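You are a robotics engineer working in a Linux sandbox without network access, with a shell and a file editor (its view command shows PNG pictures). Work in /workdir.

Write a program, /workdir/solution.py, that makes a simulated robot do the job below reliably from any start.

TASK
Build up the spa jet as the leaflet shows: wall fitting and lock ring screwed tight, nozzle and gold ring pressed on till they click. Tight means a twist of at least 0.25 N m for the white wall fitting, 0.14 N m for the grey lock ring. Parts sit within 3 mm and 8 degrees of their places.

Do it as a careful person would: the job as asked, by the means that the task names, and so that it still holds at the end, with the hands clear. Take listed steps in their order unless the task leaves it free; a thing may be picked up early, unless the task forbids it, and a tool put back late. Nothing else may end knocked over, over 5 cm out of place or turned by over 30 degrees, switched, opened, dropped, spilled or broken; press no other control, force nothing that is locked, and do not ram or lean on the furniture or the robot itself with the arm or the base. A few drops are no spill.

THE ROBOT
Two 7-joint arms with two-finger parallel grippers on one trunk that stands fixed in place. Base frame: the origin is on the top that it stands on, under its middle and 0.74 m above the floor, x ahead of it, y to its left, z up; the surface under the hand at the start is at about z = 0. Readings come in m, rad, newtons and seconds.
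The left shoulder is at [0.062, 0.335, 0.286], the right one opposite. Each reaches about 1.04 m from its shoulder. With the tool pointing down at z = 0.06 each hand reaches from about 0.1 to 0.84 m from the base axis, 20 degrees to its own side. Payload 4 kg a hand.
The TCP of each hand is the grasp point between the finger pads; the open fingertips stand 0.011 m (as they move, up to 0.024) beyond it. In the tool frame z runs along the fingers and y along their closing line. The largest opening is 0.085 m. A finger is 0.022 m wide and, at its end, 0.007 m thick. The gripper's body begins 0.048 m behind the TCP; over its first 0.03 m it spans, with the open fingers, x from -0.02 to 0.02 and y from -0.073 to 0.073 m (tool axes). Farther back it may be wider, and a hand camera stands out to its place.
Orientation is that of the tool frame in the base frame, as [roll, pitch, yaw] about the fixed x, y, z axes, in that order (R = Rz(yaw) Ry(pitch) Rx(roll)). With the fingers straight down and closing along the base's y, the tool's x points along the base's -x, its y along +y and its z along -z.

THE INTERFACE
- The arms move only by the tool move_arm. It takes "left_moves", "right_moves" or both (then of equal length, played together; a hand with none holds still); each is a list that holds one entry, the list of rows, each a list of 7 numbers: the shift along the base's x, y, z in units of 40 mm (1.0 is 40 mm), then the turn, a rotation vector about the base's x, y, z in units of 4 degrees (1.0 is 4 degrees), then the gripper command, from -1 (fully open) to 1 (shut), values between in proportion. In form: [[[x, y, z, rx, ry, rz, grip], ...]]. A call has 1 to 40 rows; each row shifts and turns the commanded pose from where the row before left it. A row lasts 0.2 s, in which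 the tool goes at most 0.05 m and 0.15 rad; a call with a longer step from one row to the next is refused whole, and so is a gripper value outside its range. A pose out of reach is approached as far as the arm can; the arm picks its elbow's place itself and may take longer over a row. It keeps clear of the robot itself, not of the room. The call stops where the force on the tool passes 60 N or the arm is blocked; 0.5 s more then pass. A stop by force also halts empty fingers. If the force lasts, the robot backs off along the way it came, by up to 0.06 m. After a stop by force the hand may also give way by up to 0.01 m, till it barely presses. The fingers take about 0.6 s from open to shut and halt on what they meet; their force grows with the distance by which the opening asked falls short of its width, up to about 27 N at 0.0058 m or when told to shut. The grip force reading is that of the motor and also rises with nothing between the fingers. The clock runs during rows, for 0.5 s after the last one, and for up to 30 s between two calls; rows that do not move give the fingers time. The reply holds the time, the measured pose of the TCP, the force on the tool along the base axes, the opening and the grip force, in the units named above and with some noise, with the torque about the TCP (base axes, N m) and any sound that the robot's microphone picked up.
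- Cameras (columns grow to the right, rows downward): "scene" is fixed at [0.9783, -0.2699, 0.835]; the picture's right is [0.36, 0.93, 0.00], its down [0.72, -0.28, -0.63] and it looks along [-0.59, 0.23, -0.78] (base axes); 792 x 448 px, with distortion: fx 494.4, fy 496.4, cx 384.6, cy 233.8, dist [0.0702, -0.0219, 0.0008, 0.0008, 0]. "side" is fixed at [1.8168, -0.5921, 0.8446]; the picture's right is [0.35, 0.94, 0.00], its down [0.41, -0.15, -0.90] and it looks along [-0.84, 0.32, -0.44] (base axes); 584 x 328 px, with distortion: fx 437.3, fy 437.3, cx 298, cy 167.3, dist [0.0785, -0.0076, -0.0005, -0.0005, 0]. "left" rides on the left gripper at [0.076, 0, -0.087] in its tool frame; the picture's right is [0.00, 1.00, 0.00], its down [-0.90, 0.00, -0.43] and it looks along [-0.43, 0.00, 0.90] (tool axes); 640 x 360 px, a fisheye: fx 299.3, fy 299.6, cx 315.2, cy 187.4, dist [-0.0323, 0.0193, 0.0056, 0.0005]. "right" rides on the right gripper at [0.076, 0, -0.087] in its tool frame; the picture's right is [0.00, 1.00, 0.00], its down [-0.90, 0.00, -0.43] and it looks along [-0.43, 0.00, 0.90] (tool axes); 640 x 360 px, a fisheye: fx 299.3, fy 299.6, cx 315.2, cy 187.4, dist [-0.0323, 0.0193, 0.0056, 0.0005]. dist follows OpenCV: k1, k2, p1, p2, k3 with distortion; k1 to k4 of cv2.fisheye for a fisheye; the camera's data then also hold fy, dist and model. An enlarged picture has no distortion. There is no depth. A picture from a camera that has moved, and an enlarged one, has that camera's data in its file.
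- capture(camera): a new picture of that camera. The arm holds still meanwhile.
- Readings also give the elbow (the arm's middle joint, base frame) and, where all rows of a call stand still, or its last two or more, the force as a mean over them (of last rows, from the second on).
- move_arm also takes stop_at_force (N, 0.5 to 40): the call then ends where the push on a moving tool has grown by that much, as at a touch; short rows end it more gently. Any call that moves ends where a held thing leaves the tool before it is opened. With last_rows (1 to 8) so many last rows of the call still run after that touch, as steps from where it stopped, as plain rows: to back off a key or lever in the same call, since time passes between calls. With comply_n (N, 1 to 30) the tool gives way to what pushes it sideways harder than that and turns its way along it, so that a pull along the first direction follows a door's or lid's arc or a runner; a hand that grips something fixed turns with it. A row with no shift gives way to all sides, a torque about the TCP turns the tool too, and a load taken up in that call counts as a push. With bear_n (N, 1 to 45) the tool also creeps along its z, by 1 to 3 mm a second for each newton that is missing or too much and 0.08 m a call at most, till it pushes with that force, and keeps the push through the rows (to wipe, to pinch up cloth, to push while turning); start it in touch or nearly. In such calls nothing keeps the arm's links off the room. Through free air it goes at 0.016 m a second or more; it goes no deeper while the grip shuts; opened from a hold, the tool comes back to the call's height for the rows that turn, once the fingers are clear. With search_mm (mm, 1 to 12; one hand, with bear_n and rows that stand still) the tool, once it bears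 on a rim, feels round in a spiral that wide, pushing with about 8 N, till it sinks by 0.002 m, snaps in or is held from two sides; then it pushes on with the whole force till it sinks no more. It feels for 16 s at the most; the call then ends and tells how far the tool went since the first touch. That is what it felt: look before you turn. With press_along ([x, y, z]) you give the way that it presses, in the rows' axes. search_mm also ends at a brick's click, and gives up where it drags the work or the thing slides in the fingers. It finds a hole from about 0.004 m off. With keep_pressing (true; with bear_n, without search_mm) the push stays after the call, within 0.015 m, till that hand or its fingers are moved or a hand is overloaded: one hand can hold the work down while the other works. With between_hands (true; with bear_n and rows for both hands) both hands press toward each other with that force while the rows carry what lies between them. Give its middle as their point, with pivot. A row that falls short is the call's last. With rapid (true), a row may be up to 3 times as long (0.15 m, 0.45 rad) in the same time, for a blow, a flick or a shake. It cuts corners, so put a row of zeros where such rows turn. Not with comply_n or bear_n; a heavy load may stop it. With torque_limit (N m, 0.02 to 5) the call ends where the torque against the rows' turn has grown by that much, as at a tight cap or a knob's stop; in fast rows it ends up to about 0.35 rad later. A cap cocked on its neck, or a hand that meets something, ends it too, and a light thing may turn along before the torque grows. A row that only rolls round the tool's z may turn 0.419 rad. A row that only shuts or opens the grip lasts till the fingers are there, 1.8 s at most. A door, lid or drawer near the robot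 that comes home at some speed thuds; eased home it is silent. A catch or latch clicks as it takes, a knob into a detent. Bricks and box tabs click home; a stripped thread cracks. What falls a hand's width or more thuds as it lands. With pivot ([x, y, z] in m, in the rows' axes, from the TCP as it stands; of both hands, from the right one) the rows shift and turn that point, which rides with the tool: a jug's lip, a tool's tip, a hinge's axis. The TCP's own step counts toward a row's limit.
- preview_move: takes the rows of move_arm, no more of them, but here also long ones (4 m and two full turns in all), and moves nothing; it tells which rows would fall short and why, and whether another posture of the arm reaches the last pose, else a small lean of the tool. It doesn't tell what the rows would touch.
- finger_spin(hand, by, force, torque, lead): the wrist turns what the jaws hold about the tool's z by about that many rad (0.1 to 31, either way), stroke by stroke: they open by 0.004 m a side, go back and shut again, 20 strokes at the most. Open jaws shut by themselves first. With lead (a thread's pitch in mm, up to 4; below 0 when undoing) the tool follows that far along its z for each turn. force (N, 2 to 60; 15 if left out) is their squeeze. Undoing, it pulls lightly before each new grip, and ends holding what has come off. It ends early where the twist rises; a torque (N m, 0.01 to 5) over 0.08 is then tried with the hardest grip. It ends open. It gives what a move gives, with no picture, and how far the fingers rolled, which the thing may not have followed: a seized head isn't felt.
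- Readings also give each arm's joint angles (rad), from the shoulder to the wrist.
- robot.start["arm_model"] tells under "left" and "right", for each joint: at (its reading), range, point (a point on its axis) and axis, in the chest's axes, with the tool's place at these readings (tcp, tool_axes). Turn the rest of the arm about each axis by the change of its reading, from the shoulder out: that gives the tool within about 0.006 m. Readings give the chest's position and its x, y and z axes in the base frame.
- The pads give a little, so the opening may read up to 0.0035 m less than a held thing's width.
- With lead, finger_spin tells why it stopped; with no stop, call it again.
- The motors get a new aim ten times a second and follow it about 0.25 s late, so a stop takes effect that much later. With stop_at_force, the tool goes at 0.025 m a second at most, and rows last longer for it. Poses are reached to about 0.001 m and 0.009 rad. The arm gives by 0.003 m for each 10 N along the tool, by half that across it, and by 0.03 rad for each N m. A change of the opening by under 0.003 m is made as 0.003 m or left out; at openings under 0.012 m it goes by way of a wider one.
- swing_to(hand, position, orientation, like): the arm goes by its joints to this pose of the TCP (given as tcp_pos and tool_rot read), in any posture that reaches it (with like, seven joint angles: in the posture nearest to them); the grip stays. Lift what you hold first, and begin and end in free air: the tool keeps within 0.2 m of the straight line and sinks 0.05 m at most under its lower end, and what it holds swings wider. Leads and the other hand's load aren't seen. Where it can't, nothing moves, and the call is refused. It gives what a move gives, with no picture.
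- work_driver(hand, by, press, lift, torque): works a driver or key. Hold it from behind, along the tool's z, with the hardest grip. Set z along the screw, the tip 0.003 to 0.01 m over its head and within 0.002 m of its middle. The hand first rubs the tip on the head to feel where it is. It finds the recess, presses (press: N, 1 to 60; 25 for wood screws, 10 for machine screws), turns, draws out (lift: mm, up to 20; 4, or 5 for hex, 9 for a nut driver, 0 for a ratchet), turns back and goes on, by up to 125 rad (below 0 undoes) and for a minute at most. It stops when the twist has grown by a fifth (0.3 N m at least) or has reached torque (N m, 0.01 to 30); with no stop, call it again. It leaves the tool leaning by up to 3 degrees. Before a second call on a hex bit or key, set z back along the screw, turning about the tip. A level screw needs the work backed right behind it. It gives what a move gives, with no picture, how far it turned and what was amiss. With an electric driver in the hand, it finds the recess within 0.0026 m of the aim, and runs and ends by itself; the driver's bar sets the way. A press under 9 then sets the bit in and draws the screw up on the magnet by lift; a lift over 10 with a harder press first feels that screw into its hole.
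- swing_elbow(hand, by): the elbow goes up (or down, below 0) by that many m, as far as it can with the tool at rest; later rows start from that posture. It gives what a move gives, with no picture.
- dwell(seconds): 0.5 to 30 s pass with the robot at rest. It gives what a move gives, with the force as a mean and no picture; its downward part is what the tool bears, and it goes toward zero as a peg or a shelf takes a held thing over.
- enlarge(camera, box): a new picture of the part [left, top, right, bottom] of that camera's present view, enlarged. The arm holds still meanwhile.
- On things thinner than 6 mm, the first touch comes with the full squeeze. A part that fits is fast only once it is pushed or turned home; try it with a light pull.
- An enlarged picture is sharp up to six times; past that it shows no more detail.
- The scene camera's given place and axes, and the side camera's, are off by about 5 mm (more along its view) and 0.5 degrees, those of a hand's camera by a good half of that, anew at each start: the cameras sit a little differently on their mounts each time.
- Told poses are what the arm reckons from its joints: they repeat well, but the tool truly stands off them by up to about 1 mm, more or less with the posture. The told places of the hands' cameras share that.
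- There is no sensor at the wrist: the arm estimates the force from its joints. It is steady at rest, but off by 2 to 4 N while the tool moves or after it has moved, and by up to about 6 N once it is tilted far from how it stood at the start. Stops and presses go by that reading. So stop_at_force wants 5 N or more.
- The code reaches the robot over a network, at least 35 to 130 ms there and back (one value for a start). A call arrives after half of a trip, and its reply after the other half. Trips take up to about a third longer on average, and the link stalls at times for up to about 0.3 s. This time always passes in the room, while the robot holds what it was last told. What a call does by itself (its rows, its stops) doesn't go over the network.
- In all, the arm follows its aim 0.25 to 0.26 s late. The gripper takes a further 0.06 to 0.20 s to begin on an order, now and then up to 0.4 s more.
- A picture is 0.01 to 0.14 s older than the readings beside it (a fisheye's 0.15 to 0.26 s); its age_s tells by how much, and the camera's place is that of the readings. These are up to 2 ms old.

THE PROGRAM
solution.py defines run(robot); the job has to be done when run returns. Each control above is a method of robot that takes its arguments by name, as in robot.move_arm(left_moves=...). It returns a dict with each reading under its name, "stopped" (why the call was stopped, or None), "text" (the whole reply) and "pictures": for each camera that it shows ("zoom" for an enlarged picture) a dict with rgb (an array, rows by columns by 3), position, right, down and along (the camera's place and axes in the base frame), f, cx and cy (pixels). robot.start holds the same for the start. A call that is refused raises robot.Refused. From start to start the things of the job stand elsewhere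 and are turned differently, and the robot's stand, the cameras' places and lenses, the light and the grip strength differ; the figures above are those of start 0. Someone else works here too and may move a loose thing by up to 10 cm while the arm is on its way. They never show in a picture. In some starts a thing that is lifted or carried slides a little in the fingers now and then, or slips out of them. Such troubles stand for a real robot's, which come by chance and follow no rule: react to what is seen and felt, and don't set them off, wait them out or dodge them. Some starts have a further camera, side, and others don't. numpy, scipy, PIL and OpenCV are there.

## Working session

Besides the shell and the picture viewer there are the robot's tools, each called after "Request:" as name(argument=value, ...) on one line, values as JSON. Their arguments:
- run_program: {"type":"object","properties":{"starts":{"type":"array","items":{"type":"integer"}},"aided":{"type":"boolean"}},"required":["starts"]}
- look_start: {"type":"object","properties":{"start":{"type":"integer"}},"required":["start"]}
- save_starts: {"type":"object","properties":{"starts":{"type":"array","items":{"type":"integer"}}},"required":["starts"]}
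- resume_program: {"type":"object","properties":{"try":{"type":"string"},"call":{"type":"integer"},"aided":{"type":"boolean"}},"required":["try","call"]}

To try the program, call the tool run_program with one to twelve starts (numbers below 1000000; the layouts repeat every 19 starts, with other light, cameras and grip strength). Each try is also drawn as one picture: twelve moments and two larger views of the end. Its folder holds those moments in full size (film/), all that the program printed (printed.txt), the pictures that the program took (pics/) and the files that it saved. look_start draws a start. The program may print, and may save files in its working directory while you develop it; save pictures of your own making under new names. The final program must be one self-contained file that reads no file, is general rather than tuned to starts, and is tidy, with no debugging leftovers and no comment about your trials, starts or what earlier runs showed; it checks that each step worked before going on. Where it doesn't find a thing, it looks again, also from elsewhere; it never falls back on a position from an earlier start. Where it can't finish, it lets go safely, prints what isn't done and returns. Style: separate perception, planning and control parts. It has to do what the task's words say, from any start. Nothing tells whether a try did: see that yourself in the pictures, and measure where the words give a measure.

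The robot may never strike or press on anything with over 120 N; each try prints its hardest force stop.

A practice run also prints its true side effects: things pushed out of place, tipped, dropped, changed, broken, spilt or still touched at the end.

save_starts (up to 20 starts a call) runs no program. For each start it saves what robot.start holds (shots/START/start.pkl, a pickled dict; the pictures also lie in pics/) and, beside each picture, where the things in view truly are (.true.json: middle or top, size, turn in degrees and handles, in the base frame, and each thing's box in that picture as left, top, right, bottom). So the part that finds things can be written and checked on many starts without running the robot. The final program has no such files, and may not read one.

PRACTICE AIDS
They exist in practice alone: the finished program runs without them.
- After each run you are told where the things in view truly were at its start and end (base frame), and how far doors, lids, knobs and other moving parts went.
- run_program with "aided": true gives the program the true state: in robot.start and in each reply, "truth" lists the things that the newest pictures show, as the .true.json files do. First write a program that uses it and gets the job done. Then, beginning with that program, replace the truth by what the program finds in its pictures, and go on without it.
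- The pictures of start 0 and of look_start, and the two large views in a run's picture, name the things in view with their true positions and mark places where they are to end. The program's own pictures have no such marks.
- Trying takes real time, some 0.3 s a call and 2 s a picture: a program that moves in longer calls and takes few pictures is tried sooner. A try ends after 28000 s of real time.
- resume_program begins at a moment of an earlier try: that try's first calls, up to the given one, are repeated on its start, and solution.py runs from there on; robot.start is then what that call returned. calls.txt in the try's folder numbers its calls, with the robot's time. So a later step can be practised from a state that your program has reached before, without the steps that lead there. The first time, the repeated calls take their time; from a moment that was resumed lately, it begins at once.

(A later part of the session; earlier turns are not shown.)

```bash
cd /workdir && cat src/c_perception.py
```

```text
# ======================================================================================
# Perception
# ======================================================================================

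# Each kind of surface as the logarithm of red/green, blue/green and green, less the green table's.
PALETTE = [(TABLE, 0, 0, 0), (TABLE, 0, 0, -0.5), (RED, 0.82, -0.05, -0.7), (BLUE, -0.18, 0.45, -0.3),
           (GOLD, 0.24, -0.27, 0), (GOLD, 0.12, -0.36, -0.3), (WOOD, 0.33, -0.15, 0), (WOOD, 0.38, -0.17, -0.5),
           (WHITE, 0.17, 0.09, 0.2), (WHITE, 0.18, 0.08, -0.1), (GREY, 0.14, 0.145, -0.05), (GREY, 0.14, 0.13, -0.45),
           (BLACK, 0.15, 0.1, -0.95)]


class View:
    """A picture and its camera. The mount corrects the camera's told place: a shift and a turn in its own axes."""

    def __init__(self, picture, mount=np.zeros(6)):
        told = np.column_stack([picture[key] for key in ("right", "down", "along")])
        self.eye, self.axes = np.array(picture["position"]) + told @ mount[:3], told @ turn(mount[3:])
        self.rgb = picture["rgb"]
        self.size = np.array(self.rgb.shape[1::-1])
        self.focal = np.array([picture["f"], picture.get("fy", picture["f"])])
        self.centre = np.array([picture["cx"], picture["cy"]])
        self.fisheye = picture.get("model") == "fisheye"
        self.dist = picture.get("dist", np.zeros(4))
        self.kinds = None

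    def project(self, points):
        local = (points - self.eye) @ self.axes
        across = np.maximum(np.hypot(local[..., 0], local[..., 1]), 1e-9)
        angle = np.arctan2(across, local[..., 2])
        plain = angle if self.fisheye else np.tan(np.minimum(angle, 1.0))
        terms = self.dist[:4] if self.fisheye else self.dist[:2]
        radius = plain * np.polyval([*terms[::-1], 1], plain ** 2)
        radius = np.where(angle < (1.1 if self.fisheye else 1.0), radius, 10.0)
        return self.centre + self.focal * local[..., :2] * (radius / across)[..., None]

    def shows(self, pixels, border=0):
        return ((pixels >= border) & (pixels <= self.size - 1 - border)).all(-1)

    def pixels_per_metre(self, points):
        return self.focal[0] / np.linalg.norm(points - self.eye, axis=-1)

    def classify(self, robot_balls, jaws=None):
        """Tells the kind of surface at each pixel. What the robot covers counts as hidden."""
        light = np.log(cv2.GaussianBlur(self.rgb.astype(np.float32), (0, 0), 0.7) + 6)
        tints = np.dstack([light[..., 0] - light[..., 1], light[..., 2] - light[..., 1], 0.12 * light[..., 1]])
        green = (tints[..., 0] + tints[..., 1] < -0.18) & (light[..., 1] > 3.6)
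        tints -= np.median(tints[green], axis=0) if green.mean() > 0.01 else np.float32([-0.17, -0.14, 0.6])
        palette = np.float32(PALETTE)[:, 1:] * np.float32([1, 1, 0.12])
        nearest = (2 * tints @ palette.T - (palette ** 2).sum(1)).argmax(2)
        self.kinds = np.uint8([entry[0] for entry in PALETTE])[nearest]
        darker = cv2.morphologyEx(light.max(2), cv2.MORPH_BLACKHAT, np.ones((9, 9), np.uint8))
        self.kinds[(darker > 0.28) & ~np.isin(self.kinds, (RED, BLUE))] = BLACK
        self.kinds[self.rgb.max(2) < 8] = HIDDEN
        for finger in jaws.fingers() if jaws else ():
            self.hide(finger)
        for ball in robot_balls:
            distance = np.linalg.norm(ball[:3] - self.eye)
            if distance > 1.5 * ball[3]:
                self.hide(ball[:3] + ring(1.1 * ball[3], 0, 12) @ Thing("", ball[:3], unit(ball[:3] - self.eye)).axes.T)
        return self

    def copy(self):
        other = copy.copy(self)
        other.kinds = self.kinds.copy()
        return other

    def hide(self, points):
        pixels = self.project(points)
        pixels = pixels[np.abs(pixels).max(1) < 2500]
        if len(pixels) > 2:
            hull = cv2.convexHull(np.round(pixels).astype(np.int32))
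            cv2.fillConvexPoly(self.kinds, hull, HIDDEN)
            cv2.polylines(self.kinds, [hull], True, HIDDEN, 3)

    def kind_at(self, points):
        pixels = self.project(points)
        columns, rows = np.moveaxis(np.clip(np.round(pixels).astype(int), 0, self.size - 1), -1, 0)
        return np.where(self.shows(pixels), self.kinds[rows, columns], HIDDEN)


# ---- Finding things by their colours -------------------------------------------------

def placed(points, places):
    """Points of a thing's own frame as they stand at each of the places (x, y, yaw)."""
    x, y, yaw = np.atleast_2d(places).T[:, :, None]
    return np.stack(np.broadcast_arrays(x + points[:, 0] * np.cos(yaw) - points[:, 1] * np.sin(yaw),
                                        y + points[:, 0] * np.sin(yaw) + points[:, 1] * np.cos(yaw), points[:, 2]), -1)


def share_showing(views, points, kinds, unseen=0.0):
    """The share of the points (last axis) at which the views show one of the kinds; sharper views count more."""
    wanted = np.isin(np.arange(HIDDEN + 1), kinds)
    hits, weights = 0.0, 0.0
    for view in views:
        shown, weight = view.kind_at(points), view.pixels_per_metre(points[..., 0, :]) ** 2
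        hits = hits + weight * wanted[shown].mean(-1)
        weights = weights + weight * (shown != HIDDEN).mean(-1)
    return (hits + 1e4 * unseen) / (weights + 1e4)


def agreement(views, places, pattern):
    """How well a pattern, a list of (points, kinds expected there), shows at each of the places."""
    scores = np.ones(len(places))
    for index, (points, kinds) in enumerate(pattern):
        alive = scores > 0.12
        scores[~alive] = 0
        scores[alive] *= share_showing(views, placed(points, places[alive]), kinds, unseen=0.6 * bool(index))
    return scores


def polish(views, place, pattern, step, yaw_step):
    """The middle of the best places around a place, and their score."""
    offsets = np.arange(-4, 5)
    places = place + lattice(step * offsets, step * offsets, yaw_step * offsets if yaw_step else [0])
    scores = agreement(views, places, pattern)
    return places[scores >= 0.96 * scores.max()].mean(0), scores.max()


def all_but(*kinds):
    return [kind for kind in range(HIDDEN) if kind not in kinds]


def sides_of(half_length, half_width, height):
    """Points along the long sides of a box, and points along its ends."""
    along, across = np.linspace(-0.8, 0.8, 5), np.linspace(-0.6, 0.6, 3)
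    return (lattice(along * half_length, [-half_width, half_width], [height]),
            lattice([-half_length, half_length], across * half_width, [height]))


def box_pattern(half_length, half_width, height, margin, inside):
    return ([(points, inside) for points in sides_of(half_length - margin, half_width - margin, height)]
            + [(points, all_but(WOOD)) for points in sides_of(half_length + margin, half_width + margin, height / 2)])


def leaflet_face(across, heights):
    """Points in the plane of the leaflet's front face; the leaflet's own x points to its back."""
    points = lattice([0], across, heights)
    points[:, 0] = -0.096 + 0.57 * points[:, 2]
    return points


def leaflet_pattern(margin):
    along, heights = np.linspace(-0.19, 0.19, 8), [0.02, 0.05, 0.08, 0.11]
    paper = (WHITE, GREY)
    return [(leaflet_face(along, [margin]), paper), (lattice([-0.096 - margin], along, [0]), [TABLE]),
            (leaflet_face([margin - 0.21, 0.21 - margin], heights), paper),
            (leaflet_face([-margin - 0.21, 0.21 + margin], heights), [TABLE]),
            (leaflet_face(along[::2], [0.06, 0.14, 0.22]), all_but(TABLE))]


def find_table(views):
    """The table's extent, as its lowest and highest x and y."""
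    steps = np.arange(-200, 320) * 0.005
    points = lattice(steps, steps, [0])[:, None]
    green = np.uint8(share_showing(views, points, [TABLE]) > 0.5).reshape(len(steps), -1)
    green = cv2.morphologyEx(green, cv2.MORPH_OPEN, np.ones((5, 5), np.uint8))
    _, patches, stats, _ = cv2.connectedComponentsWithStats(cv2.dilate(green, np.ones((25, 25), np.uint8)))
    if len(stats) < 2:
        return None
    green[patches != 1 + stats[1:, cv2.CC_STAT_AREA].argmax()] = 0
    return np.array([steps[np.flatnonzero(green.sum(axis) >= 12)[[0, -1]]] for axis in (1, 0)]).T


def on_table(table, step, border=0.0):
    return lattice(*(np.arange(low + border, high - border, step) for low, high in table.T), [0.0])


def find_box(views, starts, yaws, patterns, step):
    """The best place for a thing of two patterns, a lenient one for the search and a close one; else None."""
    places = np.vstack([starts + [0, 0, yaw] for yaw in yaws])
    scores = agreement(views, places, patterns[0])
    if not scores.max(initial=0) > 0.12:
        return None
    place, _ = polish(views, places[scores.argmax()], patterns[0], step / 2, (yaws[1] - yaws[0]) / 3)
    closer, score = polish(views, place, patterns[1], step / 4, (yaws[1] - yaws[0]) / 6)
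    return closer if score > 0.12 else place


def find_leaflet(views, table):
    starts = on_table(table, 0.02, border=0.07)
    starts = starts[share_showing(views, placed(ring(0.03, 0.05, 4), starts), [TABLE], unseen=0.0) < 0.4]
    return find_box(views, starts, np.arange(48) * 7.5 * DEG, [leaflet_pattern(0.018), leaflet_pattern(0.006)], 0.02)


def wall_behind(leaflet, table):
    """The wall runs along the table's edge behind the leaflet."""
    direction = round(leaflet[2] / (math.pi / 2)) * math.pi / 2
    return np.array([*table[(table @ heading(direction)[:2]).argmax()], direction])


def hide_leaflet(views, leaflet):
    section = np.array([[-0.098, 0, 0], [0.098, 0, 0], [0.055, 0, 0.27]])
    corners = np.vstack([section + [0, across, 0] for across in np.linspace(-0.214, 0.214, 9)])
    outline = np.vstack([corners, (corners + np.roll(corners.reshape(-1, 3, 3), 1, 1).reshape(-1, 3)) / 2])
    for view in views:
        for first in range(0, 24, 3):
            strip = np.r_[first:first + 6, 27 + first:33 + first]
            view.hide(placed(outline[strip], leaflet)[0])


def find_body(views, table):
    starts = on_table(table, 0.008)
    starts = starts[share_showing(views, placed(ring(0.024, FLANGE_HEIGHT, 8), starts), (WHITE, GREY)) > 0.6]
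    length, width, height = BOARD
    patterns = [[(ring(0.029 - margin, FLANGE_HEIGHT, 12), (WHITE, GREY)),
                 (lattice([margin - length, length - margin], [margin - width, -0.025, 0.025, width - margin], [height]),
                  (WOOD, GOLD)),
                 (lattice(np.linspace(-0.07, 0.07, 6), [margin - width, width - margin], [height]), all_but(TABLE)),
                 *[(points, all_but(WOOD)) for points in sides_of(length + margin, width + margin, height / 2)]]
                for margin in (0.008, 0.004)]
    place = find_box(views, starts, np.arange(18) * 10 * DEG, patterns, 0.008)
    if place is None:
        return None
    places = place + np.outer([0, 1], [0, 0, math.pi])
    air_pipe = lattice([-0.045, -0.038, 0.038, 0.045], AIR_PIPE_OFFSET + np.array([0, 0.005]), [0.052])
    return places[share_showing(views, placed(air_pipe, places), (WHITE, GREY)).argmax()]


def find_block(views, table):
    starts = on_table(table, 0.008)
    starts = starts[share_showing(views, placed(ring(0.018, 0.015, 8), starts), (WOOD, GOLD)) > 0.7]
    patterns = [box_pattern(*BLOCK, margin, (WOOD, GOLD)) for margin in (0.008, 0.004)]
    return find_box(views, starts, np.arange(18) * 10 * DEG, patterns, 0.008)


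def find_rest(views, gasket):
    """The wooden rest under a gasket, or None if the gasket lies on the table."""
    starts = lattice(gasket.foot[0] + np.arange(-3, 4) * 0.004, gasket.foot[1] + np.arange(-3, 4) * 0.004, [0.0])
    patterns = [[(lattice([-0.04 + margin, -0.012, 0.012, 0.04 - margin], [margin - 0.018, 0.018 - margin], [0.008]), (WOOD, GOLD)),
                 *[(points, all_but(WOOD, GOLD)) for points in sides_of(0.04 + margin, 0.018 + margin, 0.006)]]
                for margin in (0.005, 0.002)]
    return find_box(views, starts, np.arange(18) * 10 * DEG, patterns, 0.004)


def part_pattern(name):
    shape = SHAPES[name]
    if name == "gasket":
        return [(ring(0.026, 0.011, 16), (BLACK, GREY)), (ring(0.012, 0.006, 8), all_but(BLACK, GREY)),
                (ring(0.038, 0.006, 12), all_but(BLACK, GREY))]
    height = 0.009 if name == "nozzle" else 0.6 * shape.height
    inside = np.vstack([ring(share * shape.radius, height, 8) for share in (0.5, 0.8)])
    around = ring(math.hypot(shape.radius, shape.height / 2) + 0.008, height / 2, 16)
    alike = (WHITE, GREY, BLACK) if name in ("fitting", "lock") else shape.colours
    return [(inside, shape.colours), *2 * [(around, all_but(*alike))]]


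def find_part(views, name, starts, count=3):
    """The places, best first, where the views show the colours of a part."""
    pattern, found = part_pattern(name), []
    starts = starts[share_showing(views, placed(pattern[0][0][::4], starts), pattern[0][1]) > 0.2]
    scores = agreement(views, starts, pattern)
    for points, _ in (pattern[0], pattern[-1]):
        scores *= np.max([(view.kind_at(placed(points, starts)) != HIDDEN).mean(1) for view in views], axis=0) ** 2
    while len(found) < count and scores.max(initial=0) > 0.1:
        best = starts[scores.argmax()]
        found.append(polish(views, best, pattern, 0.0015, 0)[0])
        scores[np.linalg.norm(starts - best, axis=1) < 0.02 + SHAPES[name].radius] = 0
    return found


def hide_box(views, place, box, margin):
    corners = lattice(np.linspace(-1, 1, 3) * (box[0] + margin), np.array([-1, 1]) * (box[1] + margin), [0, box[2]])
    for view in views:
        view.hide(placed(corners, place)[0])


def hide_cylinder(views, centre, radius, height):
    for view in views:
        view.hide([*centre[:2], 0] + np.vstack([ring(radius, level, 12) for level in (0, height)]))


def sight(views, scene, name, starts):
    """The places where the views show a part, best first.

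    What is known and might look like the part is covered; places on the wooden supports come last.
    """
    views = [view.copy() for view in views]
    if scene.leaflet is not None:
        hide_leaflet(views, scene.leaflet)
    inside = ((starts[:, :2] > scene.table[0] + 0.03) & (starts[:, :2] < scene.table[1] - 0.03)).all(1)
    if name in ("seat", "nozzle"):
        return find_part(views, name, starts[inside])
    for place, box in scene.pipes:
        hide_box(views, place, box, 0.003)
    hide_cylinder(views, scene.body, 0.032, scene.stack_top)
    for thing in scene.things.values():
        if thing.name != name:
            hide_cylinder(views, thing.middle, thing.spread + 0.004, thing.top)
    anywhere = find_part(views, name, starts[inside])
    for support in {"gasket": ("board", "block"), "fitting": ("board",), "lock": ("board",)}.get(name, scene.supports):
        if support in scene.supports:
            hide_box(views, *scene.supports[support], 0.006)
    found = find_part(views, name, starts[inside])
    return found + [place for place in anywhere if all(np.linalg.norm(place - other) > 0.02 for other in found)]


def around(point, reach, step=0.003):
    offsets = np.arange(-reach, reach + step / 2, step)
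    return lattice(point[0] + offsets, point[1] + offsets, [0.0])


def note_sighting(views, scene, name, place):
    scene.things[name] = resting(name, place)
    scene.things[name].doubt = 0.016 if name == "nozzle" else 0.008
    if name == "gasket":
        scene.rest = find_rest(views, scene.things[name])
        scene.things[name].foot[2] = 0.0 if scene.rest is None else REST[2]


def follow_moved_parts(view, scene, leave_out):
    """Notes anew the parts whose places the view shows as bare table."""
    for name, thing in list(scene.things.items()):
        if name != leave_out and share_showing([view], thing.middle + ring(0.6 * thing.shape.radius, 0, 12), [TABLE]) > 0.85:
            for place in sight([view], scene, name, around(thing.middle, 0.12, 0.004))[:1]:
                note_sighting([view], scene, name, place)


# ---- Measuring things by their edges -------------------------------------------------

@dataclass
class Jaws:
    """The gripper as it stood for a picture."""
    tcp: np.ndarray
    axes: np.ndarray
    opening: float

    def fingers(self):
        """Points around each finger."""
        points = lattice([-0.015, 0, 0.015], self.opening / 2 + np.array([-0.004, 0.017]),
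                         fingertip_reach(self.opening) + np.array([0.004, -0.02, -0.045]))
        return [self.tcp + (points * [1, side, 1]) @ self.axes.T for side in (-1, 1)]

    def contains(self, points):
        x, y, z = np.moveaxis(np.abs((points - self.tcp) @ self.axes + [0, 0, 1]) - [0, self.opening / 2, 1], -1, 0)
        back = fingertip_reach(self.opening) - z
        finger = (x < 0.012) & (y > -0.0005) & (y < np.where(back < 0.005, 0.008, 0.016)) & (back > -0.001)
        return finger | ((x < 0.021) & (y < 0.04) & (back > 0.032))


class Gauge:
    """Measures turned parts in an enlarged picture by laying their edges on the picture's."""

    def __init__(self, view, jaws=None, others=()):
        self.view, self.jaws, self.others = view, jaws, list(others)
        self.image = cv2.GaussianBlur(np.sqrt(view.rgb.astype(np.float32)) * 22, (0, 0), 1.3)
        self.maps = None

    def visible_edges(self, thing):
        """Points of a thing's edges that the picture shows, their pixels, and the edges' normals in the picture."""
        axes, eye = thing.axes, self.view.eye
        points, directions = thing.shape.edges((eye - thing.foot) @ axes)
        points, directions = thing.foot + points @ axes.T, directions @ axes.T
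        rays = (eye - points) / np.linalg.norm(eye - points, axis=1)[:, None]
        pixels = self.view.project(points)
        seen = self.view.shows(pixels, border=6)
        near, far = np.arange(0.6, 60, 0.7) * MM, np.arange(1, 100, 1.6) * MM
        for solid, steps in [(thing, near)] + [(other, far) for other in self.others]:
            probes = ((points[seen] - solid.foot) @ solid.axes)[:, None] + steps[:, None] * (rays[seen] @ solid.axes)[:, None]
            seen[seen] = ~solid.shape.contains(probes).any(1)
        if self.jaws is not None:
            seen[seen] = ~self.jaws.contains(points[seen, None] + (1.4 * far[:, None] - far[0]) * rays[seen, None]).any(1)
        along = self.view.project(points[seen] + 1e-5 * directions[seen]) - pixels[seen]
        return points[seen], pixels[seen], along[:, ::-1] * [1, -1] / np.maximum(np.linalg.norm(along, axis=1), 1e-9)[:, None]

    def edge_maps(self, scale):
        """For eight directions, how clearly an edge runs that way at each pixel of a smaller copy."""
        small = cv2.GaussianBlur(cv2.resize(self.image, None, fx=scale, fy=scale, interpolation=cv2.INTER_AREA), (0, 0), 0.6)
        across, down = cv2.Sobel(small, -1, 1, 0) / 8, cv2.Sobel(small, -1, 0, 1) / 8
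        slopes = np.array([np.linalg.norm(math.cos(angle) * across + math.sin(angle) * down, axis=2)
                           for angle in np.arange(8) * math.pi / 8])
        clear = np.maximum(slopes - 1.5 * np.roll(slopes, 4, 0), 0)
        return [cv2.GaussianBlur(cv2.dilate(layer / (layer + 3), np.ones((2, 2))), (0, 0), 0.8) for layer in clear]

    def slide(self, thing, reach):
        """Shifts a thing in the level plane, by up to about the reach, to where its edges show best."""
        density = self.view.pixels_per_metre(thing.middle)
        if self.maps is None:
            scale = min(1.0, 1 / (0.5 * MM * density))
            self.maps = scale, [np.pad(layer, 100) for layer in self.edge_maps(scale)]
        scale, maps = self.maps
        _, pixels, normals = self.visible_edges(thing)
        if len(pixels) < 20:
            return thing, 0.0
        span = min(100, math.ceil(reach * density * scale))
        bins = np.round(np.arctan2(normals[:, 1], normals[:, 0]) * 8 / math.pi).astype(int) % 8
        corners = np.round((pixels + 0.5) * scale).astype(int) + 100 - span
        total = sum(maps[index][row:row + 2 * span + 1, column:column + 2 * span + 1]
                    for index, (column, row) in zip(bins, corners)) / len(bins)
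        shift = (np.array(np.unravel_index(total.argmax(), total.shape))[::-1] - span) / scale
        moves = self.view.project(thing.middle + MM * np.eye(3)[:2]) - self.view.project(thing.middle)
        return thing.shifted(MM * np.append(np.linalg.solve(moves.T, shift), 0)), total.max()

    def offsets(self, pixels, normals, reach):
        """How far along each normal the picture's nearest clear edge lies, and how strong it is."""
        steps = np.arange(-math.ceil(reach) - 2, math.ceil(reach) + 3)
        probes = np.float32(pixels[:, None] + steps[:, None] * normals[:, None])
        values = cv2.remap(self.image, probes[..., 0], probes[..., 1], cv2.INTER_LINEAR, borderMode=cv2.BORDER_REPLICATE)
        slopes = np.linalg.norm(values[:, 2:] - values[:, :-2], axis=2) / 2
        before, here, after = slopes[:, :-2], slopes[:, 1:-1], slopes[:, 2:]
        peaks = np.where((here >= before) & (here > after), here, 0)
        best = np.arange(len(pixels)), (peaks / (peaks + 2) * np.exp(-0.5 * (steps[2:-2] / reach) ** 2)).argmax(1)
        between = (after - before)[best] / 2 / np.maximum((2 * here - before - after)[best], 1e-6)
        return steps[2:-2][best[1]] + np.clip(between, -0.5, 0.5), peaks[best]

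    def settle(self, guess, freedoms, reaches=(1.6, 1.0, 0.6, 0.4, 0.4)):
        """Fits a thing's edges to the picture's. Gives the thing and the share of its edges that are found.

        Each freedom is a shift and a turn about the thing's middle, as large as the guess may be off.
        """
        thing, amounts, freedoms = guess, np.zeros(len(freedoms)), np.array(freedoms, float)
        density = self.view.pixels_per_metre(guess.middle) * MM
        for reach in reaches:
            points, pixels, normals = self.visible_edges(thing)
            if len(points) < 20:
                return guess, 0.0
            offsets, strengths = self.offsets(pixels, normals, reach * density)
            offsets, trust = offsets / density, strengths ** 2 / (strengths ** 2 + 1)
            moves = freedoms[:, None, :3] + np.cross(freedoms[:, None, 3:], points - thing.middle)
            slopes = (((self.view.project(points + 0.01 * moves) - pixels) * normals).sum(2) / (0.01 * density)).T
            step = np.zeros(len(freedoms))
            for _ in range(4):
                weights = trust / (1 + ((offsets - slopes @ step) / (0.4 * reach)) ** 2) * 4000 / len(points)
                step = np.linalg.solve((slopes.T * weights) @ slopes + np.eye(len(step)), (slopes.T * weights) @ offsets - amounts)
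            amounts += step
            shift, rotation = np.split(amounts @ freedoms, 2)
            thing = guess.turned(rotation, guess.middle).shifted(shift)
        return thing, float(np.mean(trust * (np.abs(offsets - slopes @ step) < 0.35)))

    def choose(self, guesses, freedoms, handicaps=0.0):
        """The best fit that any of the guesses leads to without sliding, and the share of its edges that are found."""
        fits = [self.settle(guess, freedoms, (1.0, 0.6, 0.4, 0.4)) for guess in guesses]
        return fits[np.argmax(np.array([quality for _, quality in fits]) - handicaps)]

    def measure(self, guesses, reach, freedoms_of, finalists=3):
        """The best fit that any of the guesses leads to, and the share of its edges that are found."""
        slid = sorted((self.slide(guess, reach) for guess in guesses), key=lambda entry: -entry[1])
        fits = []
        for thing, _ in slid[:finalists]:
            thing, _ = self.slide(thing, 3 * MM)
            fits.append(self.settle(thing, freedoms_of(thing)))
        return max(fits, key=lambda fit: fit[1])


def freedoms(axes=np.eye(3), shifts=(0, 0, 0), turns=(0, 0, 0)):
    """Shifts (mm) along the columns of the axes and turns (degrees) about them."""
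    rows = [[*(size * MM * axis), 0, 0, 0] for size, axis in zip(shifts, axes.T) if size]
    return rows + [[0, 0, 0, *(size * DEG * axis)] for size, axis in zip(turns, axes.T) if size]


def resting_freedoms(thing):
    if abs(thing.tilt - thing.resting_tilt) > 12 * DEG:
        return askew_freedoms(thing)
    if abs(thing.axis[2]) > 0.999:
        return freedoms(shifts=(5, 5, 0.3))
    level = heading(thing.direction)
    return freedoms(np.column_stack([level, np.cross(UP, level), UP]), (5, 5, 0.3), (0, 2, 10))


def askew_freedoms(thing):
    return freedoms(shifts=(5, 5, 3)) + freedoms(thing.axes, turns=(8, 8, 0))


def held_freedoms(name, tool, across, along, tip):
    """How a part may move in the jaws: in the plane of the pads, and the gasket, held by its wall, also out of it."""
    by_wall = name == "gasket"
    return freedoms(tool, (across, across if by_wall else 0.2, along), (tip if by_wall else 0.5, tip, 0))


def resting_guesses(name, place, level):
    """A part at a place in each of the ways that it can rest."""
    return [resting(name, place, tilt, direction, level) for tilt in SHAPES[name].tilts
            for direction in (np.arange(24) * 15 * DEG if math.sin(tilt) > 0.1 else [0.0])]


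def askew_guesses(name, point, eye):
    """A part with any tilt, at several heights along the line from a point to the eye."""
    guesses = []
    for tilt in np.arange(10, 90 if name == "gasket" else 180, 16) * DEG:
        for direction in np.linspace(0, 2 * math.pi, math.ceil(22 * math.sin(tilt)) + 2, endpoint=False):
            for level in (0.0, 0.012, 0.026, 0.042):
                thing = resting(name, point, tilt, direction, level)
                guesses.append(thing.shifted((eye - point) * [1, 1, 0] * (thing.middle[2] - point[2]) / (eye[2] - point[2])))
    return guesses


def fit_mount(sightings):
    """A hand camera's mount error and the body's place, from (picture, where the flange seems to be) pairs."""
    def errors(values):
        mount, flange = values[:6], np.array([*values[6:], FLANGE_HEIGHT])
        rows = [mount[:3] / 0.004, mount[3:] / (0.4 * DEG)]
        for picture, seeming in sightings:
            told, corrected = View(picture), View(picture, mount)
            miss = (seeming - told.eye) @ told.axes - (flange - corrected.eye) @ corrected.axes
            rows.append(miss / [0.0002, 0.0002, 0.0005])
        return np.concatenate(rows)
    fit = least_squares(errors, [*np.zeros(6), *np.mean([seeming[:2] for _, seeming in sightings], axis=0)], x_scale=MM)
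    return fit.x[:6], fit.x[6:]
```

```bash
cd /workdir && cat src/d_planning.py
```

```text
# ======================================================================================
# Planning
# ======================================================================================

WRIST_TO_TCP = 0.31
ROUTES_AT_ONCE = 48
PLAIN_POSTURES = np.array([[0, 0, 0, 1.3, 0, 1.3, roll] for roll in (2.4, -0.7)])


def winding(postures):
    """By how much shoulder or wrist have turned over, which leaves the arm little of its range."""
    return np.maximum(np.abs(postures[..., [0, 2, 4]]) - 1.7, 0).sum(-1) + np.maximum(-postures[..., 5], 0)


class Chain:
    """Kinematics of one arm, for many postures at once."""

    def __init__(self, start, hand):
        model = start["arm_model"][hand]
        origin, chest = np.array(start["chest position"]), np.array(start["chest axes"]).T
        self.zero = np.array(model["at"])
        self.low, self.high = np.array(model["range"]).T
        self.points = np.array(model["point"]) @ chest.T + origin
        self.axes = np.array([unit(chest @ axis) for axis in model["axis"]])
        self.tcp = chest @ model["tcp"] + origin
        self.tool = Rotation.from_matrix(chest @ np.array(model["tool_axes"]).T).as_matrix()
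        self.cross = np.array([np.cross(np.eye(3), axis) for axis in self.axes])

    def forward(self, postures):
        """TCP, tool axes, joint points and joint axes."""
        angles = np.atleast_2d(postures) - self.zero
        rotation, offset = np.tile(np.eye(3), (len(angles), 1, 1)), np.zeros((len(angles), 3))
        points, axes = [], []
        for point, axis, cross, angle in zip(self.points, self.axes, self.cross, angles.T[:, :, None, None]):
            points.append(rotation @ point + offset)
            axes.append(rotation @ axis)
            rotation = rotation @ (np.eye(3) + np.sin(angle) * cross + (1 - np.cos(angle)) * (cross @ cross))
            offset = points[-1] - rotation @ point
        return rotation @ self.tcp + offset, rotation @ self.tool, np.stack(points, 1), np.stack(axes, 1)

    def follow(self, postures, poses, rounds=3):
        """The postures that reach the poses with the least joint motion, and by how much they miss."""
        wanted = tool_axes(poses[:, 3], poses[:, 4])
        for remaining in range(rounds, -1, -1):
            tcp, tool, points, axes = self.forward(postures)
            error = np.hstack([poses[:, :3] - tcp, 0.15 * np.cross(tool, wanted, axis=1).sum(2)])
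            if not remaining:
                return postures, np.linalg.norm(error, axis=1)
            jacobian = np.concatenate([np.cross(axes, tcp[:, None] - points), 0.3 * axes], 2)
            normal = jacobian.transpose(0, 2, 1) @ jacobian + 2e-4 * np.eye(6)
            postures = postures + np.clip((jacobian @ np.linalg.solve(normal, error[..., None]))[..., 0], -0.4, 0.4)

    def limit_margin(self, postures):
        return np.minimum(postures - self.low, self.high - postures).min(-1)

    def link_balls(self, postures):
        """Balls (x, y, z, radius) that cover the arm from its shoulder to its wrist."""
        points = self.forward(postures)[2]
        share = np.linspace(0, 1, 7)[1:, None]
        upper = points[:, 1:2] + share * (points[:, 3:4] - points[:, 1:2])
        fore = points[:, 3:4] + share * (points[:, 5:6] - points[:, 3:4])
        centres = np.concatenate([upper, fore], 1)
        return np.concatenate([centres, np.full((*centres.shape[:2], 1), 0.062)], 2)

    def column_balls(self):
        x, y = self.points[0, :2]
        return np.array([[x, y, z, 0.055] for z in np.arange(0.0, 0.2, 0.03)]
                        + [[x, y, z, 0.066] for z in (0.22, 0.26, 0.3)])


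def hand_balls(opening):
    """Balls that cover fingers, gripper, cameras and wrist, in the tool frame."""
    tip, half = fingertip_reach(opening), opening / 2
    balls = [[0.082, 0, -0.097, 0.024], [0.055, 0, -0.112, 0.014], [-0.048, 0, -0.095, 0.024],
             [-0.048, 0, -0.12, 0.024], [0, 0, -0.09, 0.028], [0, 0, -0.122, 0.042]]
    balls += [[0, 0, z, 0.048] for z in (-0.16, -0.2, -0.24, -0.28)]
    for side in (-1, 1):
        for x in (-0.0075, 0.0075):
            balls += [[x, side * (half + 0.0035), tip - back, 0.0035] for back in (0.0035, 0.012, 0.022, 0.032)]
        balls += [[0, side * (half + 0.006), tip - back, 0.008] for back in (0.014, 0.026)]
        balls += [[0, side * (half + 0.012), tip - 0.048, 0.016], [0, side * 0.02, -0.068, 0.021],
                  [0, side * (0.04 + 0.4 * half), tip - 0.07, 0.018], [0, side * 0.05, -0.085, 0.02],
                  [0.058, side * 0.025, -0.15, 0.026]]
    return np.array(balls)


def carried(balls, poses):
    """Balls of the tool frame as they stand in the base frame at each of the poses."""
    centres = poses[:, None, :3] + balls[:, :3] @ tool_axes(poses[:, 3], poses[:, 4]).transpose(0, 2, 1)
    return np.concatenate([centres, np.broadcast_to(balls[:, 3:], (*centres.shape[:2], 1))], 2)


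def room_above_table(balls, poses):
    return (carried(balls, poses)[..., 2] - balls[:, 3] - np.where(balls[:, 3] > 0.01, 0.004, 0)).min(1)


MAST_BALLS = np.array([[-0.18 * share, 0, 0.1 + 0.65 * share, 0.028] for share in np.linspace(0, 1, 20)]
                      + [[0, 0, z, 0.05] for z in (0.01, 0.04, 0.07)]
                      + [[x, 0, 0.1, 0.034] for x in (-0.07, -0.035, 0.02, 0.05)] + [[-0.15, 0, 0.85, 0.1]])


def gap_to_balls(balls, others):
    flat = balls.reshape(-1, 4)
    squares = (flat[:, :3] ** 2).sum(1)[:, None] + (others[:, :3] ** 2).sum(1) - 2 * flat[:, :3] @ others[:, :3].T
    gaps = (np.sqrt(np.maximum(squares, 0)) - others[:, 3]).min(1) - flat[:, 3]
    return gaps.reshape(balls.shape[:-1])


@dataclass
class Route:
    """Tool poses to pass in straight lines, what speaks against them, and the number of the goal they lead to."""
    poses: np.ndarray
    cost: float
    choice: int


class Planner:
    """Chooses, among the ways to do a step, the one that keeps best clear of limits and obstacles."""

    def __init__(self, start, scene):
        self.chains = {hand: Chain(start, hand) for hand in HANDS}
        self.first_postures = {hand: np.array(start[f"{hand}_joint angles"]) for hand in HANDS}
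        self.scene = scene

    def robot_balls(self, hand, posture, opening=FULL_OPENING):
        chain = self.chains[hand]
        tcp, tool = (value[0] for value in chain.forward(posture)[:2])
        in_tool = hand_balls(opening)
        gripper = np.column_stack([tcp + in_tool[:, :3] @ tool.T, in_tool[:, 3]])
        return np.vstack([chain.column_balls(), chain.link_balls(posture)[0], gripper[in_tool[:, 3] > 0.007]])

    def hand_room(self, poses, balls, ignore):
        """Room that the hand has to spare among the things on the table, at each pose."""
        above_table = room_above_table(balls, poses)
        return np.where(above_table < 0, above_table, self.scene.room(carried(balls, poses), ignore).min(1))

    def robot_room(self, hand, postures, poses, balls, other):
        """Room to spare between the arm and the rest of the robot, the wall and the leaflet."""
        chain = self.chains[hand]
        links, gripper = chain.link_balls(postures), carried(balls[balls[:, 3] > 0.007], poses)
        fixed = np.vstack([MAST_BALLS, other])
        own = np.minimum(gap_to_balls(gripper, chain.column_balls()).min(1),
                         gap_to_balls(links[:, 8:], chain.column_balls()).min(1))
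        upper_arm = np.linalg.norm(gripper[:, :, None, :3] - links[:, None, :3, :3], axis=3) - gripper[:, :, None, 3]
        robot = np.minimum.reduce([own, upper_arm.min((1, 2)) - 0.06, gap_to_balls(links, fixed).min(1),
                                   gap_to_balls(gripper, fixed).min(1)])
        return np.minimum(robot - 0.008, self.scene.room_to_walls(links).min(1))

    def judge(self, hand, postures, poses, balls, other, ignore):
        """For postures at poses: the room to spare, the margin to the joints' limits, and how awkward they are."""
        near_things, near_robot = self.hand_room(poses, balls, ignore), self.robot_room(hand, postures, poses, balls, other)
        margins = self.chains[hand].limit_margin(postures)
        strains = (3 * np.maximum(0, 0.35 - margins) + np.maximum(0, 0.5 - postures[:, 3])
                   + np.maximum(0, 0.35 - np.abs(postures[:, 5]))
                   + 60 * np.maximum(0, 0.015 - near_things) + 20 * np.maximum(0, 0.05 - near_robot))
        return np.minimum(near_things, near_robot), margins, strains

    def awkwardness(self, poses, balls):
        """How awkward each pose is for the arm that it suits better; 4 if neither can take it."""
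        least = np.full(len(poses), 4.0)
        for hand, other in (HANDS, HANDS[::-1]):
            fine = self.plausible(hand, poses[:, None], balls)
            if fine.any():
                postures, miss = self.chains[hand].follow(np.tile(self.first_postures[hand], (fine.sum(), 1)), poses[fine], 12)
                rooms, margins, strains = self.judge(hand, postures, poses[fine], balls, self.chains[other].column_balls(), ())
                least[fine] = np.minimum(least[fine], np.where((miss < 0.002) & (rooms > 0) & (margins > 0.1), strains, 4))
        return least

    def trace(self, hand, posture, routes, balls, other, ignore=()):
        """Follows routes (route, corner, pose) as the arm would. Gives their costs.

        A route that begins too close to something or to a joint's limit passes if it gets no closer.
        """
        count = len(routes)
        alive, postures, costs = np.arange(count), np.tile(posture, (count, 1)), np.zeros(count)
        room, margin, _ = self.judge(hand, postures[:1], routes[:1, 0], balls, other, ignore)
        rooms, margins = np.full(count, room[0] - 0.002), np.full(count, margin[0] - 0.12)
        for corner in range(1, routes.shape[1]):
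            legs = routes[:, corner] - routes[:, corner - 1]
            steps = math.ceil(np.abs(legs[alive] / [0.025, 0.025, 0.025, 0.2, 0.12]).max(initial=0.01))
            worst = np.zeros(count)
            least_room, least_margin = np.minimum(rooms - 0.001, 0), np.minimum(margins - 0.02, 0.08)
            for share in np.linspace(0, 1, steps + 1)[1:]:
                if not len(alive):
                    break
                poses = routes[alive, corner - 1] + share * legs[alive]
                reached, miss = self.chains[hand].follow(postures[alive], poses)
                rooms[alive], margins[alive], strains = self.judge(hand, reached, poses, balls, other, ignore)
                jump = np.abs(reached - postures[alive]).max(1)
                worst[alive], postures[alive] = np.maximum(worst[alive], strains), reached
                alive = alive[(miss < 0.002) & (reached[:, 3] > 0.16) & (jump < 0.7)
                              & (margins > least_margin)[alive] & (rooms > least_room)[alive]]
            costs += worst / 2 + 0.6 * np.linalg.norm(legs[:, :3], axis=1) + 0.06 * np.abs(legs[:, 3:]).sum(1)
        costs += winding(postures)
        costs[np.setdiff1d(np.arange(count), alive)] = np.inf
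        return costs

    def unwinding(self, hand, posture, poses, other):
        """Postures in short steps that lead to a plain one at one of the poses, well clear of everything; or None."""
        chain, poses = self.chains[hand], np.repeat(poses, len(PLAIN_POSTURES), axis=0)
        ends, misses = chain.follow(np.resize(PLAIN_POSTURES, (len(poses), 7)), poses, 12)
        ends = ends[(misses < 0.002) & (winding(ends) == 0) & (chain.limit_margin(ends) > 0.3)]
        fixed, links = np.vstack([MAST_BALLS, other]), len(chain.column_balls())
        for end in sorted(ends, key=lambda end: np.abs(end - posture).sum()):
            balls = np.array([self.robot_balls(hand, step) for step in np.linspace(posture, end, 24)[1:]])
            moving, gripper = balls[:, links:], balls[:, links + 12:]
            if min(self.scene.room(moving).min(), (moving[..., 2] - moving[..., 3]).min(), gap_to_balls(moving, fixed).min(),
                   gap_to_balls(gripper, chain.column_balls()).min()) > 0.025:
                return np.linspace(posture, end, math.ceil(np.abs(end - posture).max() / 0.5) + 1)[1:]
        return None

    def stretch(self, hand, poses):
        """The line from the arm's shoulder to its wrist at each pose."""
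        wrists = poses[..., :3] - WRIST_TO_TCP * tool_axes(poses[..., 3], poses[..., 4])[..., 2]
        return wrists - self.chains[hand].points[1]

    def plausible(self, hand, goals, balls, ignore=()):
        """Tells quickly which goals (a goal is a run of poses) are in reach and clear of the things."""
        stretch = np.linalg.norm(self.stretch(hand, goals), axis=2)
        fine = (stretch.min(1) > 0.27) & (stretch.max(1) < 0.728)
        if fine.any():
            room = self.hand_room(goals[fine].reshape(-1, 5), balls, ignore)
            fine[fine] = room.reshape(-1, goals.shape[1]).min(1) > 0
        return fine

    def corners(self, hand, pose, goal, rise, bend):
        """A route's corners: it rises, crosses by way of a middle, and comes down on the goal's first pose."""
        height = min(max(pose[2], goal[0, 2], min(pose[2], goal[0, 2]) + rise), 0.2 + rise)
        leave, arrive = (shifted(end, max(height - end[2], 0) * UP) for end in (pose, goal[0]))
        between = np.array([leave, (leave + arrive) / 2 + bend, arrive])
        stretch = self.stretch(hand, between)
        length, ends = np.linalg.norm(stretch, axis=1), np.linalg.norm(self.stretch(hand, np.array([pose, goal[0]])), axis=1)
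        allowed = np.clip(length, np.minimum(0.36, [ends[0], 1, ends[1]]), np.maximum(0.69, [ends[0], 0, ends[1]]))
        between[:, :3] += stretch * (allowed / length - 1)[:, None]
        return np.vstack([pose, between, goal])

    def best_route(self, hand, posture, pose, goals, balls, other, ignore=(), penalties=0.0):
        """The cheapest route found from a pose to one of the goals, or None. Plain routes are tried first."""
        goals = np.array(goals, float)
        penalties = np.broadcast_to(penalties, len(goals))
        sense = -np.sign(self.chains[hand].forward(posture)[3][0, 6] @ tool_axes(*pose[3:])[:, 2])
        targets = []
        for choice in np.flatnonzero(self.plausible(hand, goals, balls, ignore)):
            for lap in (0, -2 * math.pi, 2 * math.pi):
                sweep = wrap(goals[choice, 0, 3] - pose[3]) + lap
                if abs(posture[6] + sense * sweep) < 4.4:
                    targets.append((choice, goals[choice] + [0, 0, 0, pose[3] + sweep - goals[choice, 0, 3], 0]))
        if not targets:
            return None
        targets.sort(key=lambda target: penalties[target[0]])
        chance, best = np.random.default_rng(0), None
        for attempt in range(8):
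            if attempt < 2:
                batch = [(*target, 0.09 * attempt, 0) for target in targets[:ROUTES_AT_ONCE]]
            else:
                batch = [(*targets[int(len(targets) * chance.random() ** 2)], chance.uniform(0, 0.22),
                          chance.normal(0, [0.1, 0.1, 0.07, 0.5, 0.3])) for _ in range(ROUTES_AT_ONCE)]
            options = np.array([self.corners(hand, pose, *entry[1:]) for entry in batch])
            costs = self.trace(hand, posture, options, balls, other, ignore) + penalties[[entry[0] for entry in batch]]
            index = costs.argmin()
            if costs[index] < (best.cost if best else np.inf):
                best = Route(options[index], costs[index], batch[index][0])
            if best and best.cost < penalties[targets[0][0]] + 1.0 + 0.5 * attempt:
                break
        return best


# ---- Grasps and set-downs ------------------------------------------------------------

# For each part: its width in the jaws, the height of its waist, and that of the fingertips when it is fitted.
HOLDS = {"nozzle": (0.012, 0.028, 0.027), "gasket": (0.008, 0.003, 0.0), "fitting": (0.0564, 0.0175, 0.0135),
         "seat": (0.0315, 0.009, 0.0125), "eyeball": (0.0138, 0.0173, 0.030), "lock": (0.049, 0.016, 0.008),
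         "gold": (0.0575, 0.006, 0.002)}
GASKET_WALL = 0.0248
UPRIGHT = 20 * DEG
# The tilts, in degrees, that a part can be set down with on its way to standing upright.
HALFWAY_TILTS = {"nozzle": [90], "gasket": [], "fitting": [53, 119], "seat": [90], "eyeball": [103], "lock": [90],
                 "gold": [60, 78]}
YAWS = np.arange(24) * 15 * DEG
LEANS = np.array([0, -15, 15, -30, 30, -42, 42, -52, 52]) * DEG


@dataclass
class Grasp:
    """A tool pose round a part, the width that it finds and the opening that it comes with.

    The next tilt is what the part is to be set down with; None if it can go onto the body as it is held.
    """
    pose: np.ndarray
    width: float
    opening: float
    next_tilt: float = None
    penalty: float = 0.0


def opening_for(name):
    return 0.02 if name == "gasket" else 2 * SHAPES[name].radius + 0.012


def in_tool_at(thing, pose):
    axes = tool_axes(*pose[3:])
    return thing.moved(axes.T, -axes.T @ pose[:3])


def pads_over(point, floor, yaw, lean, width, side=0):
    """The pose at which the pads cover a point, with their lowest corner just clear of the floor under it."""
    low_side = 0.008 * np.clip(lean / (30 * DEG), -1, 1)
    clear = floor + (0.0 if side else 0.0018) + (PAD_HALF_WIDTH - abs(low_side)) * abs(math.sin(lean))
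    return pose_at([*point[:2], max(point[2] - 0.008, clear)], yaw, lean, [low_side, side * GASKET_WALL, fingertip_reach(width)])


def grasps_across(thing, yaw, lean, **more):
    """The grasp across a part's waist; for the gasket, the grasps on its wall to either side."""
    width, waist, tip_height = HOLDS[thing.name]
    sides = (-1, 1) if thing.name == "gasket" else (0,)
    if thing.tilt < UPRIGHT and lean == 0:
        poses = [pose_at(thing.at(tip_height), yaw, 0, [0, side * GASKET_WALL, fingertip_reach(width)]) for side in sides]
    else:
        width = 2 * thing.shape.radius if thing.name == "eyeball" else width
        poses = [pads_over(thing.at(waist), thing.bottom, yaw, lean, width, side) for side in sides]
    return [Grasp(pose, width, opening_for(thing.name), **more) for pose in poses]


def level_yaws(thing):
    """The yaws at which the jaws close square to a part's axis."""
    return YAWS if math.sin(thing.tilt) < 0.14 else thing.direction + np.array([0, math.pi])


def fitting_grasps(thing):
    """Grasps from straight above on an upright part."""
    return [grasp for yaw in level_yaws(thing) for grasp in grasps_across(thing, yaw, 0)]


def righting_grasps(thing):
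    """Leaning grasps that turn a part upright, or part of the way there."""
    grasps, directions = [], YAWS if math.sin(thing.tilt) < 0.14 else [thing.direction]
    for next_tilt in np.array([0, *HALFWAY_TILTS[thing.name]]) * DEG:
        swing = thing.tilt - next_tilt
        if UPRIGHT <= swing < 125 * DEG:
            for direction, sense, offset in lattice(directions, [1, -1], np.array([0, 7, -7, 14, -14]) * DEG):
                grasps += grasps_across(thing, direction + (sense < 0) * math.pi, sense * (offset - swing / 2),
                                        next_tilt=next_tilt, penalty=5 * abs(offset) + 2 * next_tilt)
    ends = np.array([set_down_pose(in_tool_at(thing, grasp.pose), np.zeros(3), 0, grasp.next_tilt) for grasp in grasps])
    rooms = room_above_table(hand_balls(opening_for(thing.name)), ends.reshape(-1, 5))
    return [grasp for grasp, room in zip(grasps, rooms) if room > 0.001]


def useful_grasps(thing):
    return fitting_grasps(thing) if thing.tilt < UPRIGHT else righting_grasps(thing)


def fetching_grasps(thing):
    """Grasps with which a part can be brought to a better place as it lies."""
    return [grasp for lean in LEANS for yaw in level_yaws(thing)
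            for grasp in grasps_across(thing, yaw, lean, next_tilt=thing.resting_tilt, penalty=4 * abs(lean))]


def endwise_grasps(thing):
    """Grasps on the two ends of a lying part."""
    length = thing.shape.height * math.sin(thing.tilt) + 0.002
    return [Grasp(pads_over(thing.middle, thing.bottom, thing.direction + side, lean, length), length, length + 0.012,
                  thing.resting_tilt, 4 * abs(lean))
            for lean in LEANS for side in (math.pi / 2, -math.pi / 2) if math.sin(thing.tilt) > 0.94]


def approach(grasp, thing):
    """The pose from which the jaws come down round a part, and the grasp's own."""
    tips = grasp.pose[2] - fingertip_reach(grasp.opening) * math.cos(grasp.pose[4])
    lift = max(thing.top - tips, 0) + 0.012 + PAD_HALF_WIDTH * abs(math.sin(grasp.pose[4]))
    return [shifted(backed_off(grasp.pose, 0.01), lift * UP), shifted(grasp.pose, 0.002 * UP)]


def upright_lean(held):
    """The lean of the tool at which a held part (given in the tool frame) stands upright."""
    return math.atan2(-held.axis[0], -held.axis[2])


def held_balls(held):
    """Points round a held part, as small balls of the tool frame."""
    outline = cv2.convexHull(np.float32(held.shape.outline))[:, 0]
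    points = held.foot + np.vstack([ring(radius, height, 8) for radius, height in outline[:: len(outline) // 5 + 1]]) @ held.axes.T
    return np.column_stack([points, np.full(len(points), 0.0005)])


def free_spots(scene, shoulders, count=8):
    """Places on the table with much room round them, where a hand can work from straight above."""
    spots = on_table(scene.table, 0.025, border=0.12)
    balls = np.column_stack([spots[:, :2], np.zeros((len(spots), 2))])
    room = np.minimum(scene.room(balls), gap_to_balls(balls, np.vstack([MAST_BALLS, [[*at[:2], 0, 0.1] for at in shoulders]])))
    distances = np.array([np.linalg.norm(spots[:, :2] - at[:2], axis=1) for at in shoulders])
    worth = np.minimum(room, 0.1) - 0.5 * np.maximum(np.abs(distances - 0.45).min(0) - 0.06, 0) \
        - 0.05 * np.linalg.norm(spots[:, :2] - scene.body[:2], axis=1)
    chosen = []
    while len(chosen) < count and worth.max() > 0:
        chosen.append(spots[worth.argmax()])
        worth[np.linalg.norm(spots - chosen[-1], axis=1) < 0.09] = 0
    return chosen


def set_down_pose(held, spot, yaw, tilt):
    """The tool pose at which a held part rests on a spot with a tilt."""
    if abs(held.axis[1]) > 0.7:
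        lean = math.atan2(-held.middle[0], 0.016)
    else:
        lean = min((wrap(upright_lean(held) - sense * tilt) for sense in (1, -1)), key=abs)
    thing = held.moved(tool_axes(yaw, lean), np.zeros(3))
    return np.array([*(spot[:2] - thing.middle[:2]), -thing.bottom, yaw, lean])


def set_down_choices(planner, held, tilt):
    """Spots and yaws for setting down a held part, with how awkward each leaves it for the next grasp."""
    spots = free_spots(planner.scene, [chain.points[1] for chain in planner.chains.values()])
    choices, penalties = [(spot, yaw) for spot in spots for yaw in YAWS], []
    model = resting(held.name, np.zeros(3), tilt, 0.0)
    grasps = useful_grasps(model) or fetching_grasps(model)
    poses, extras = np.array([grasp.pose for grasp in grasps]), np.array([grasp.penalty for grasp in grasps])
    lying = math.sin(tilt) > 0.14
    for spot in spots:
        places = [[*spot[:2], held.moved(tool_axes(*set_down_pose(held, spot, yaw, tilt)[3:]), 0).direction]
                  for yaw in (YAWS if lying else YAWS[:1])]
        next_poses = np.concatenate([placed(poses, places), poses[:, 3:] + np.array(places)[:, None, 2:] * [1, 0]], axis=2)
        strains = planner.awkwardness(next_poses.reshape(-1, 5), hand_balls(grasps[0].opening)).reshape(len(places), -1)
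        penalties += list(np.broadcast_to((strains + extras).min(1), len(YAWS)))
    return choices, np.array(penalties)
```

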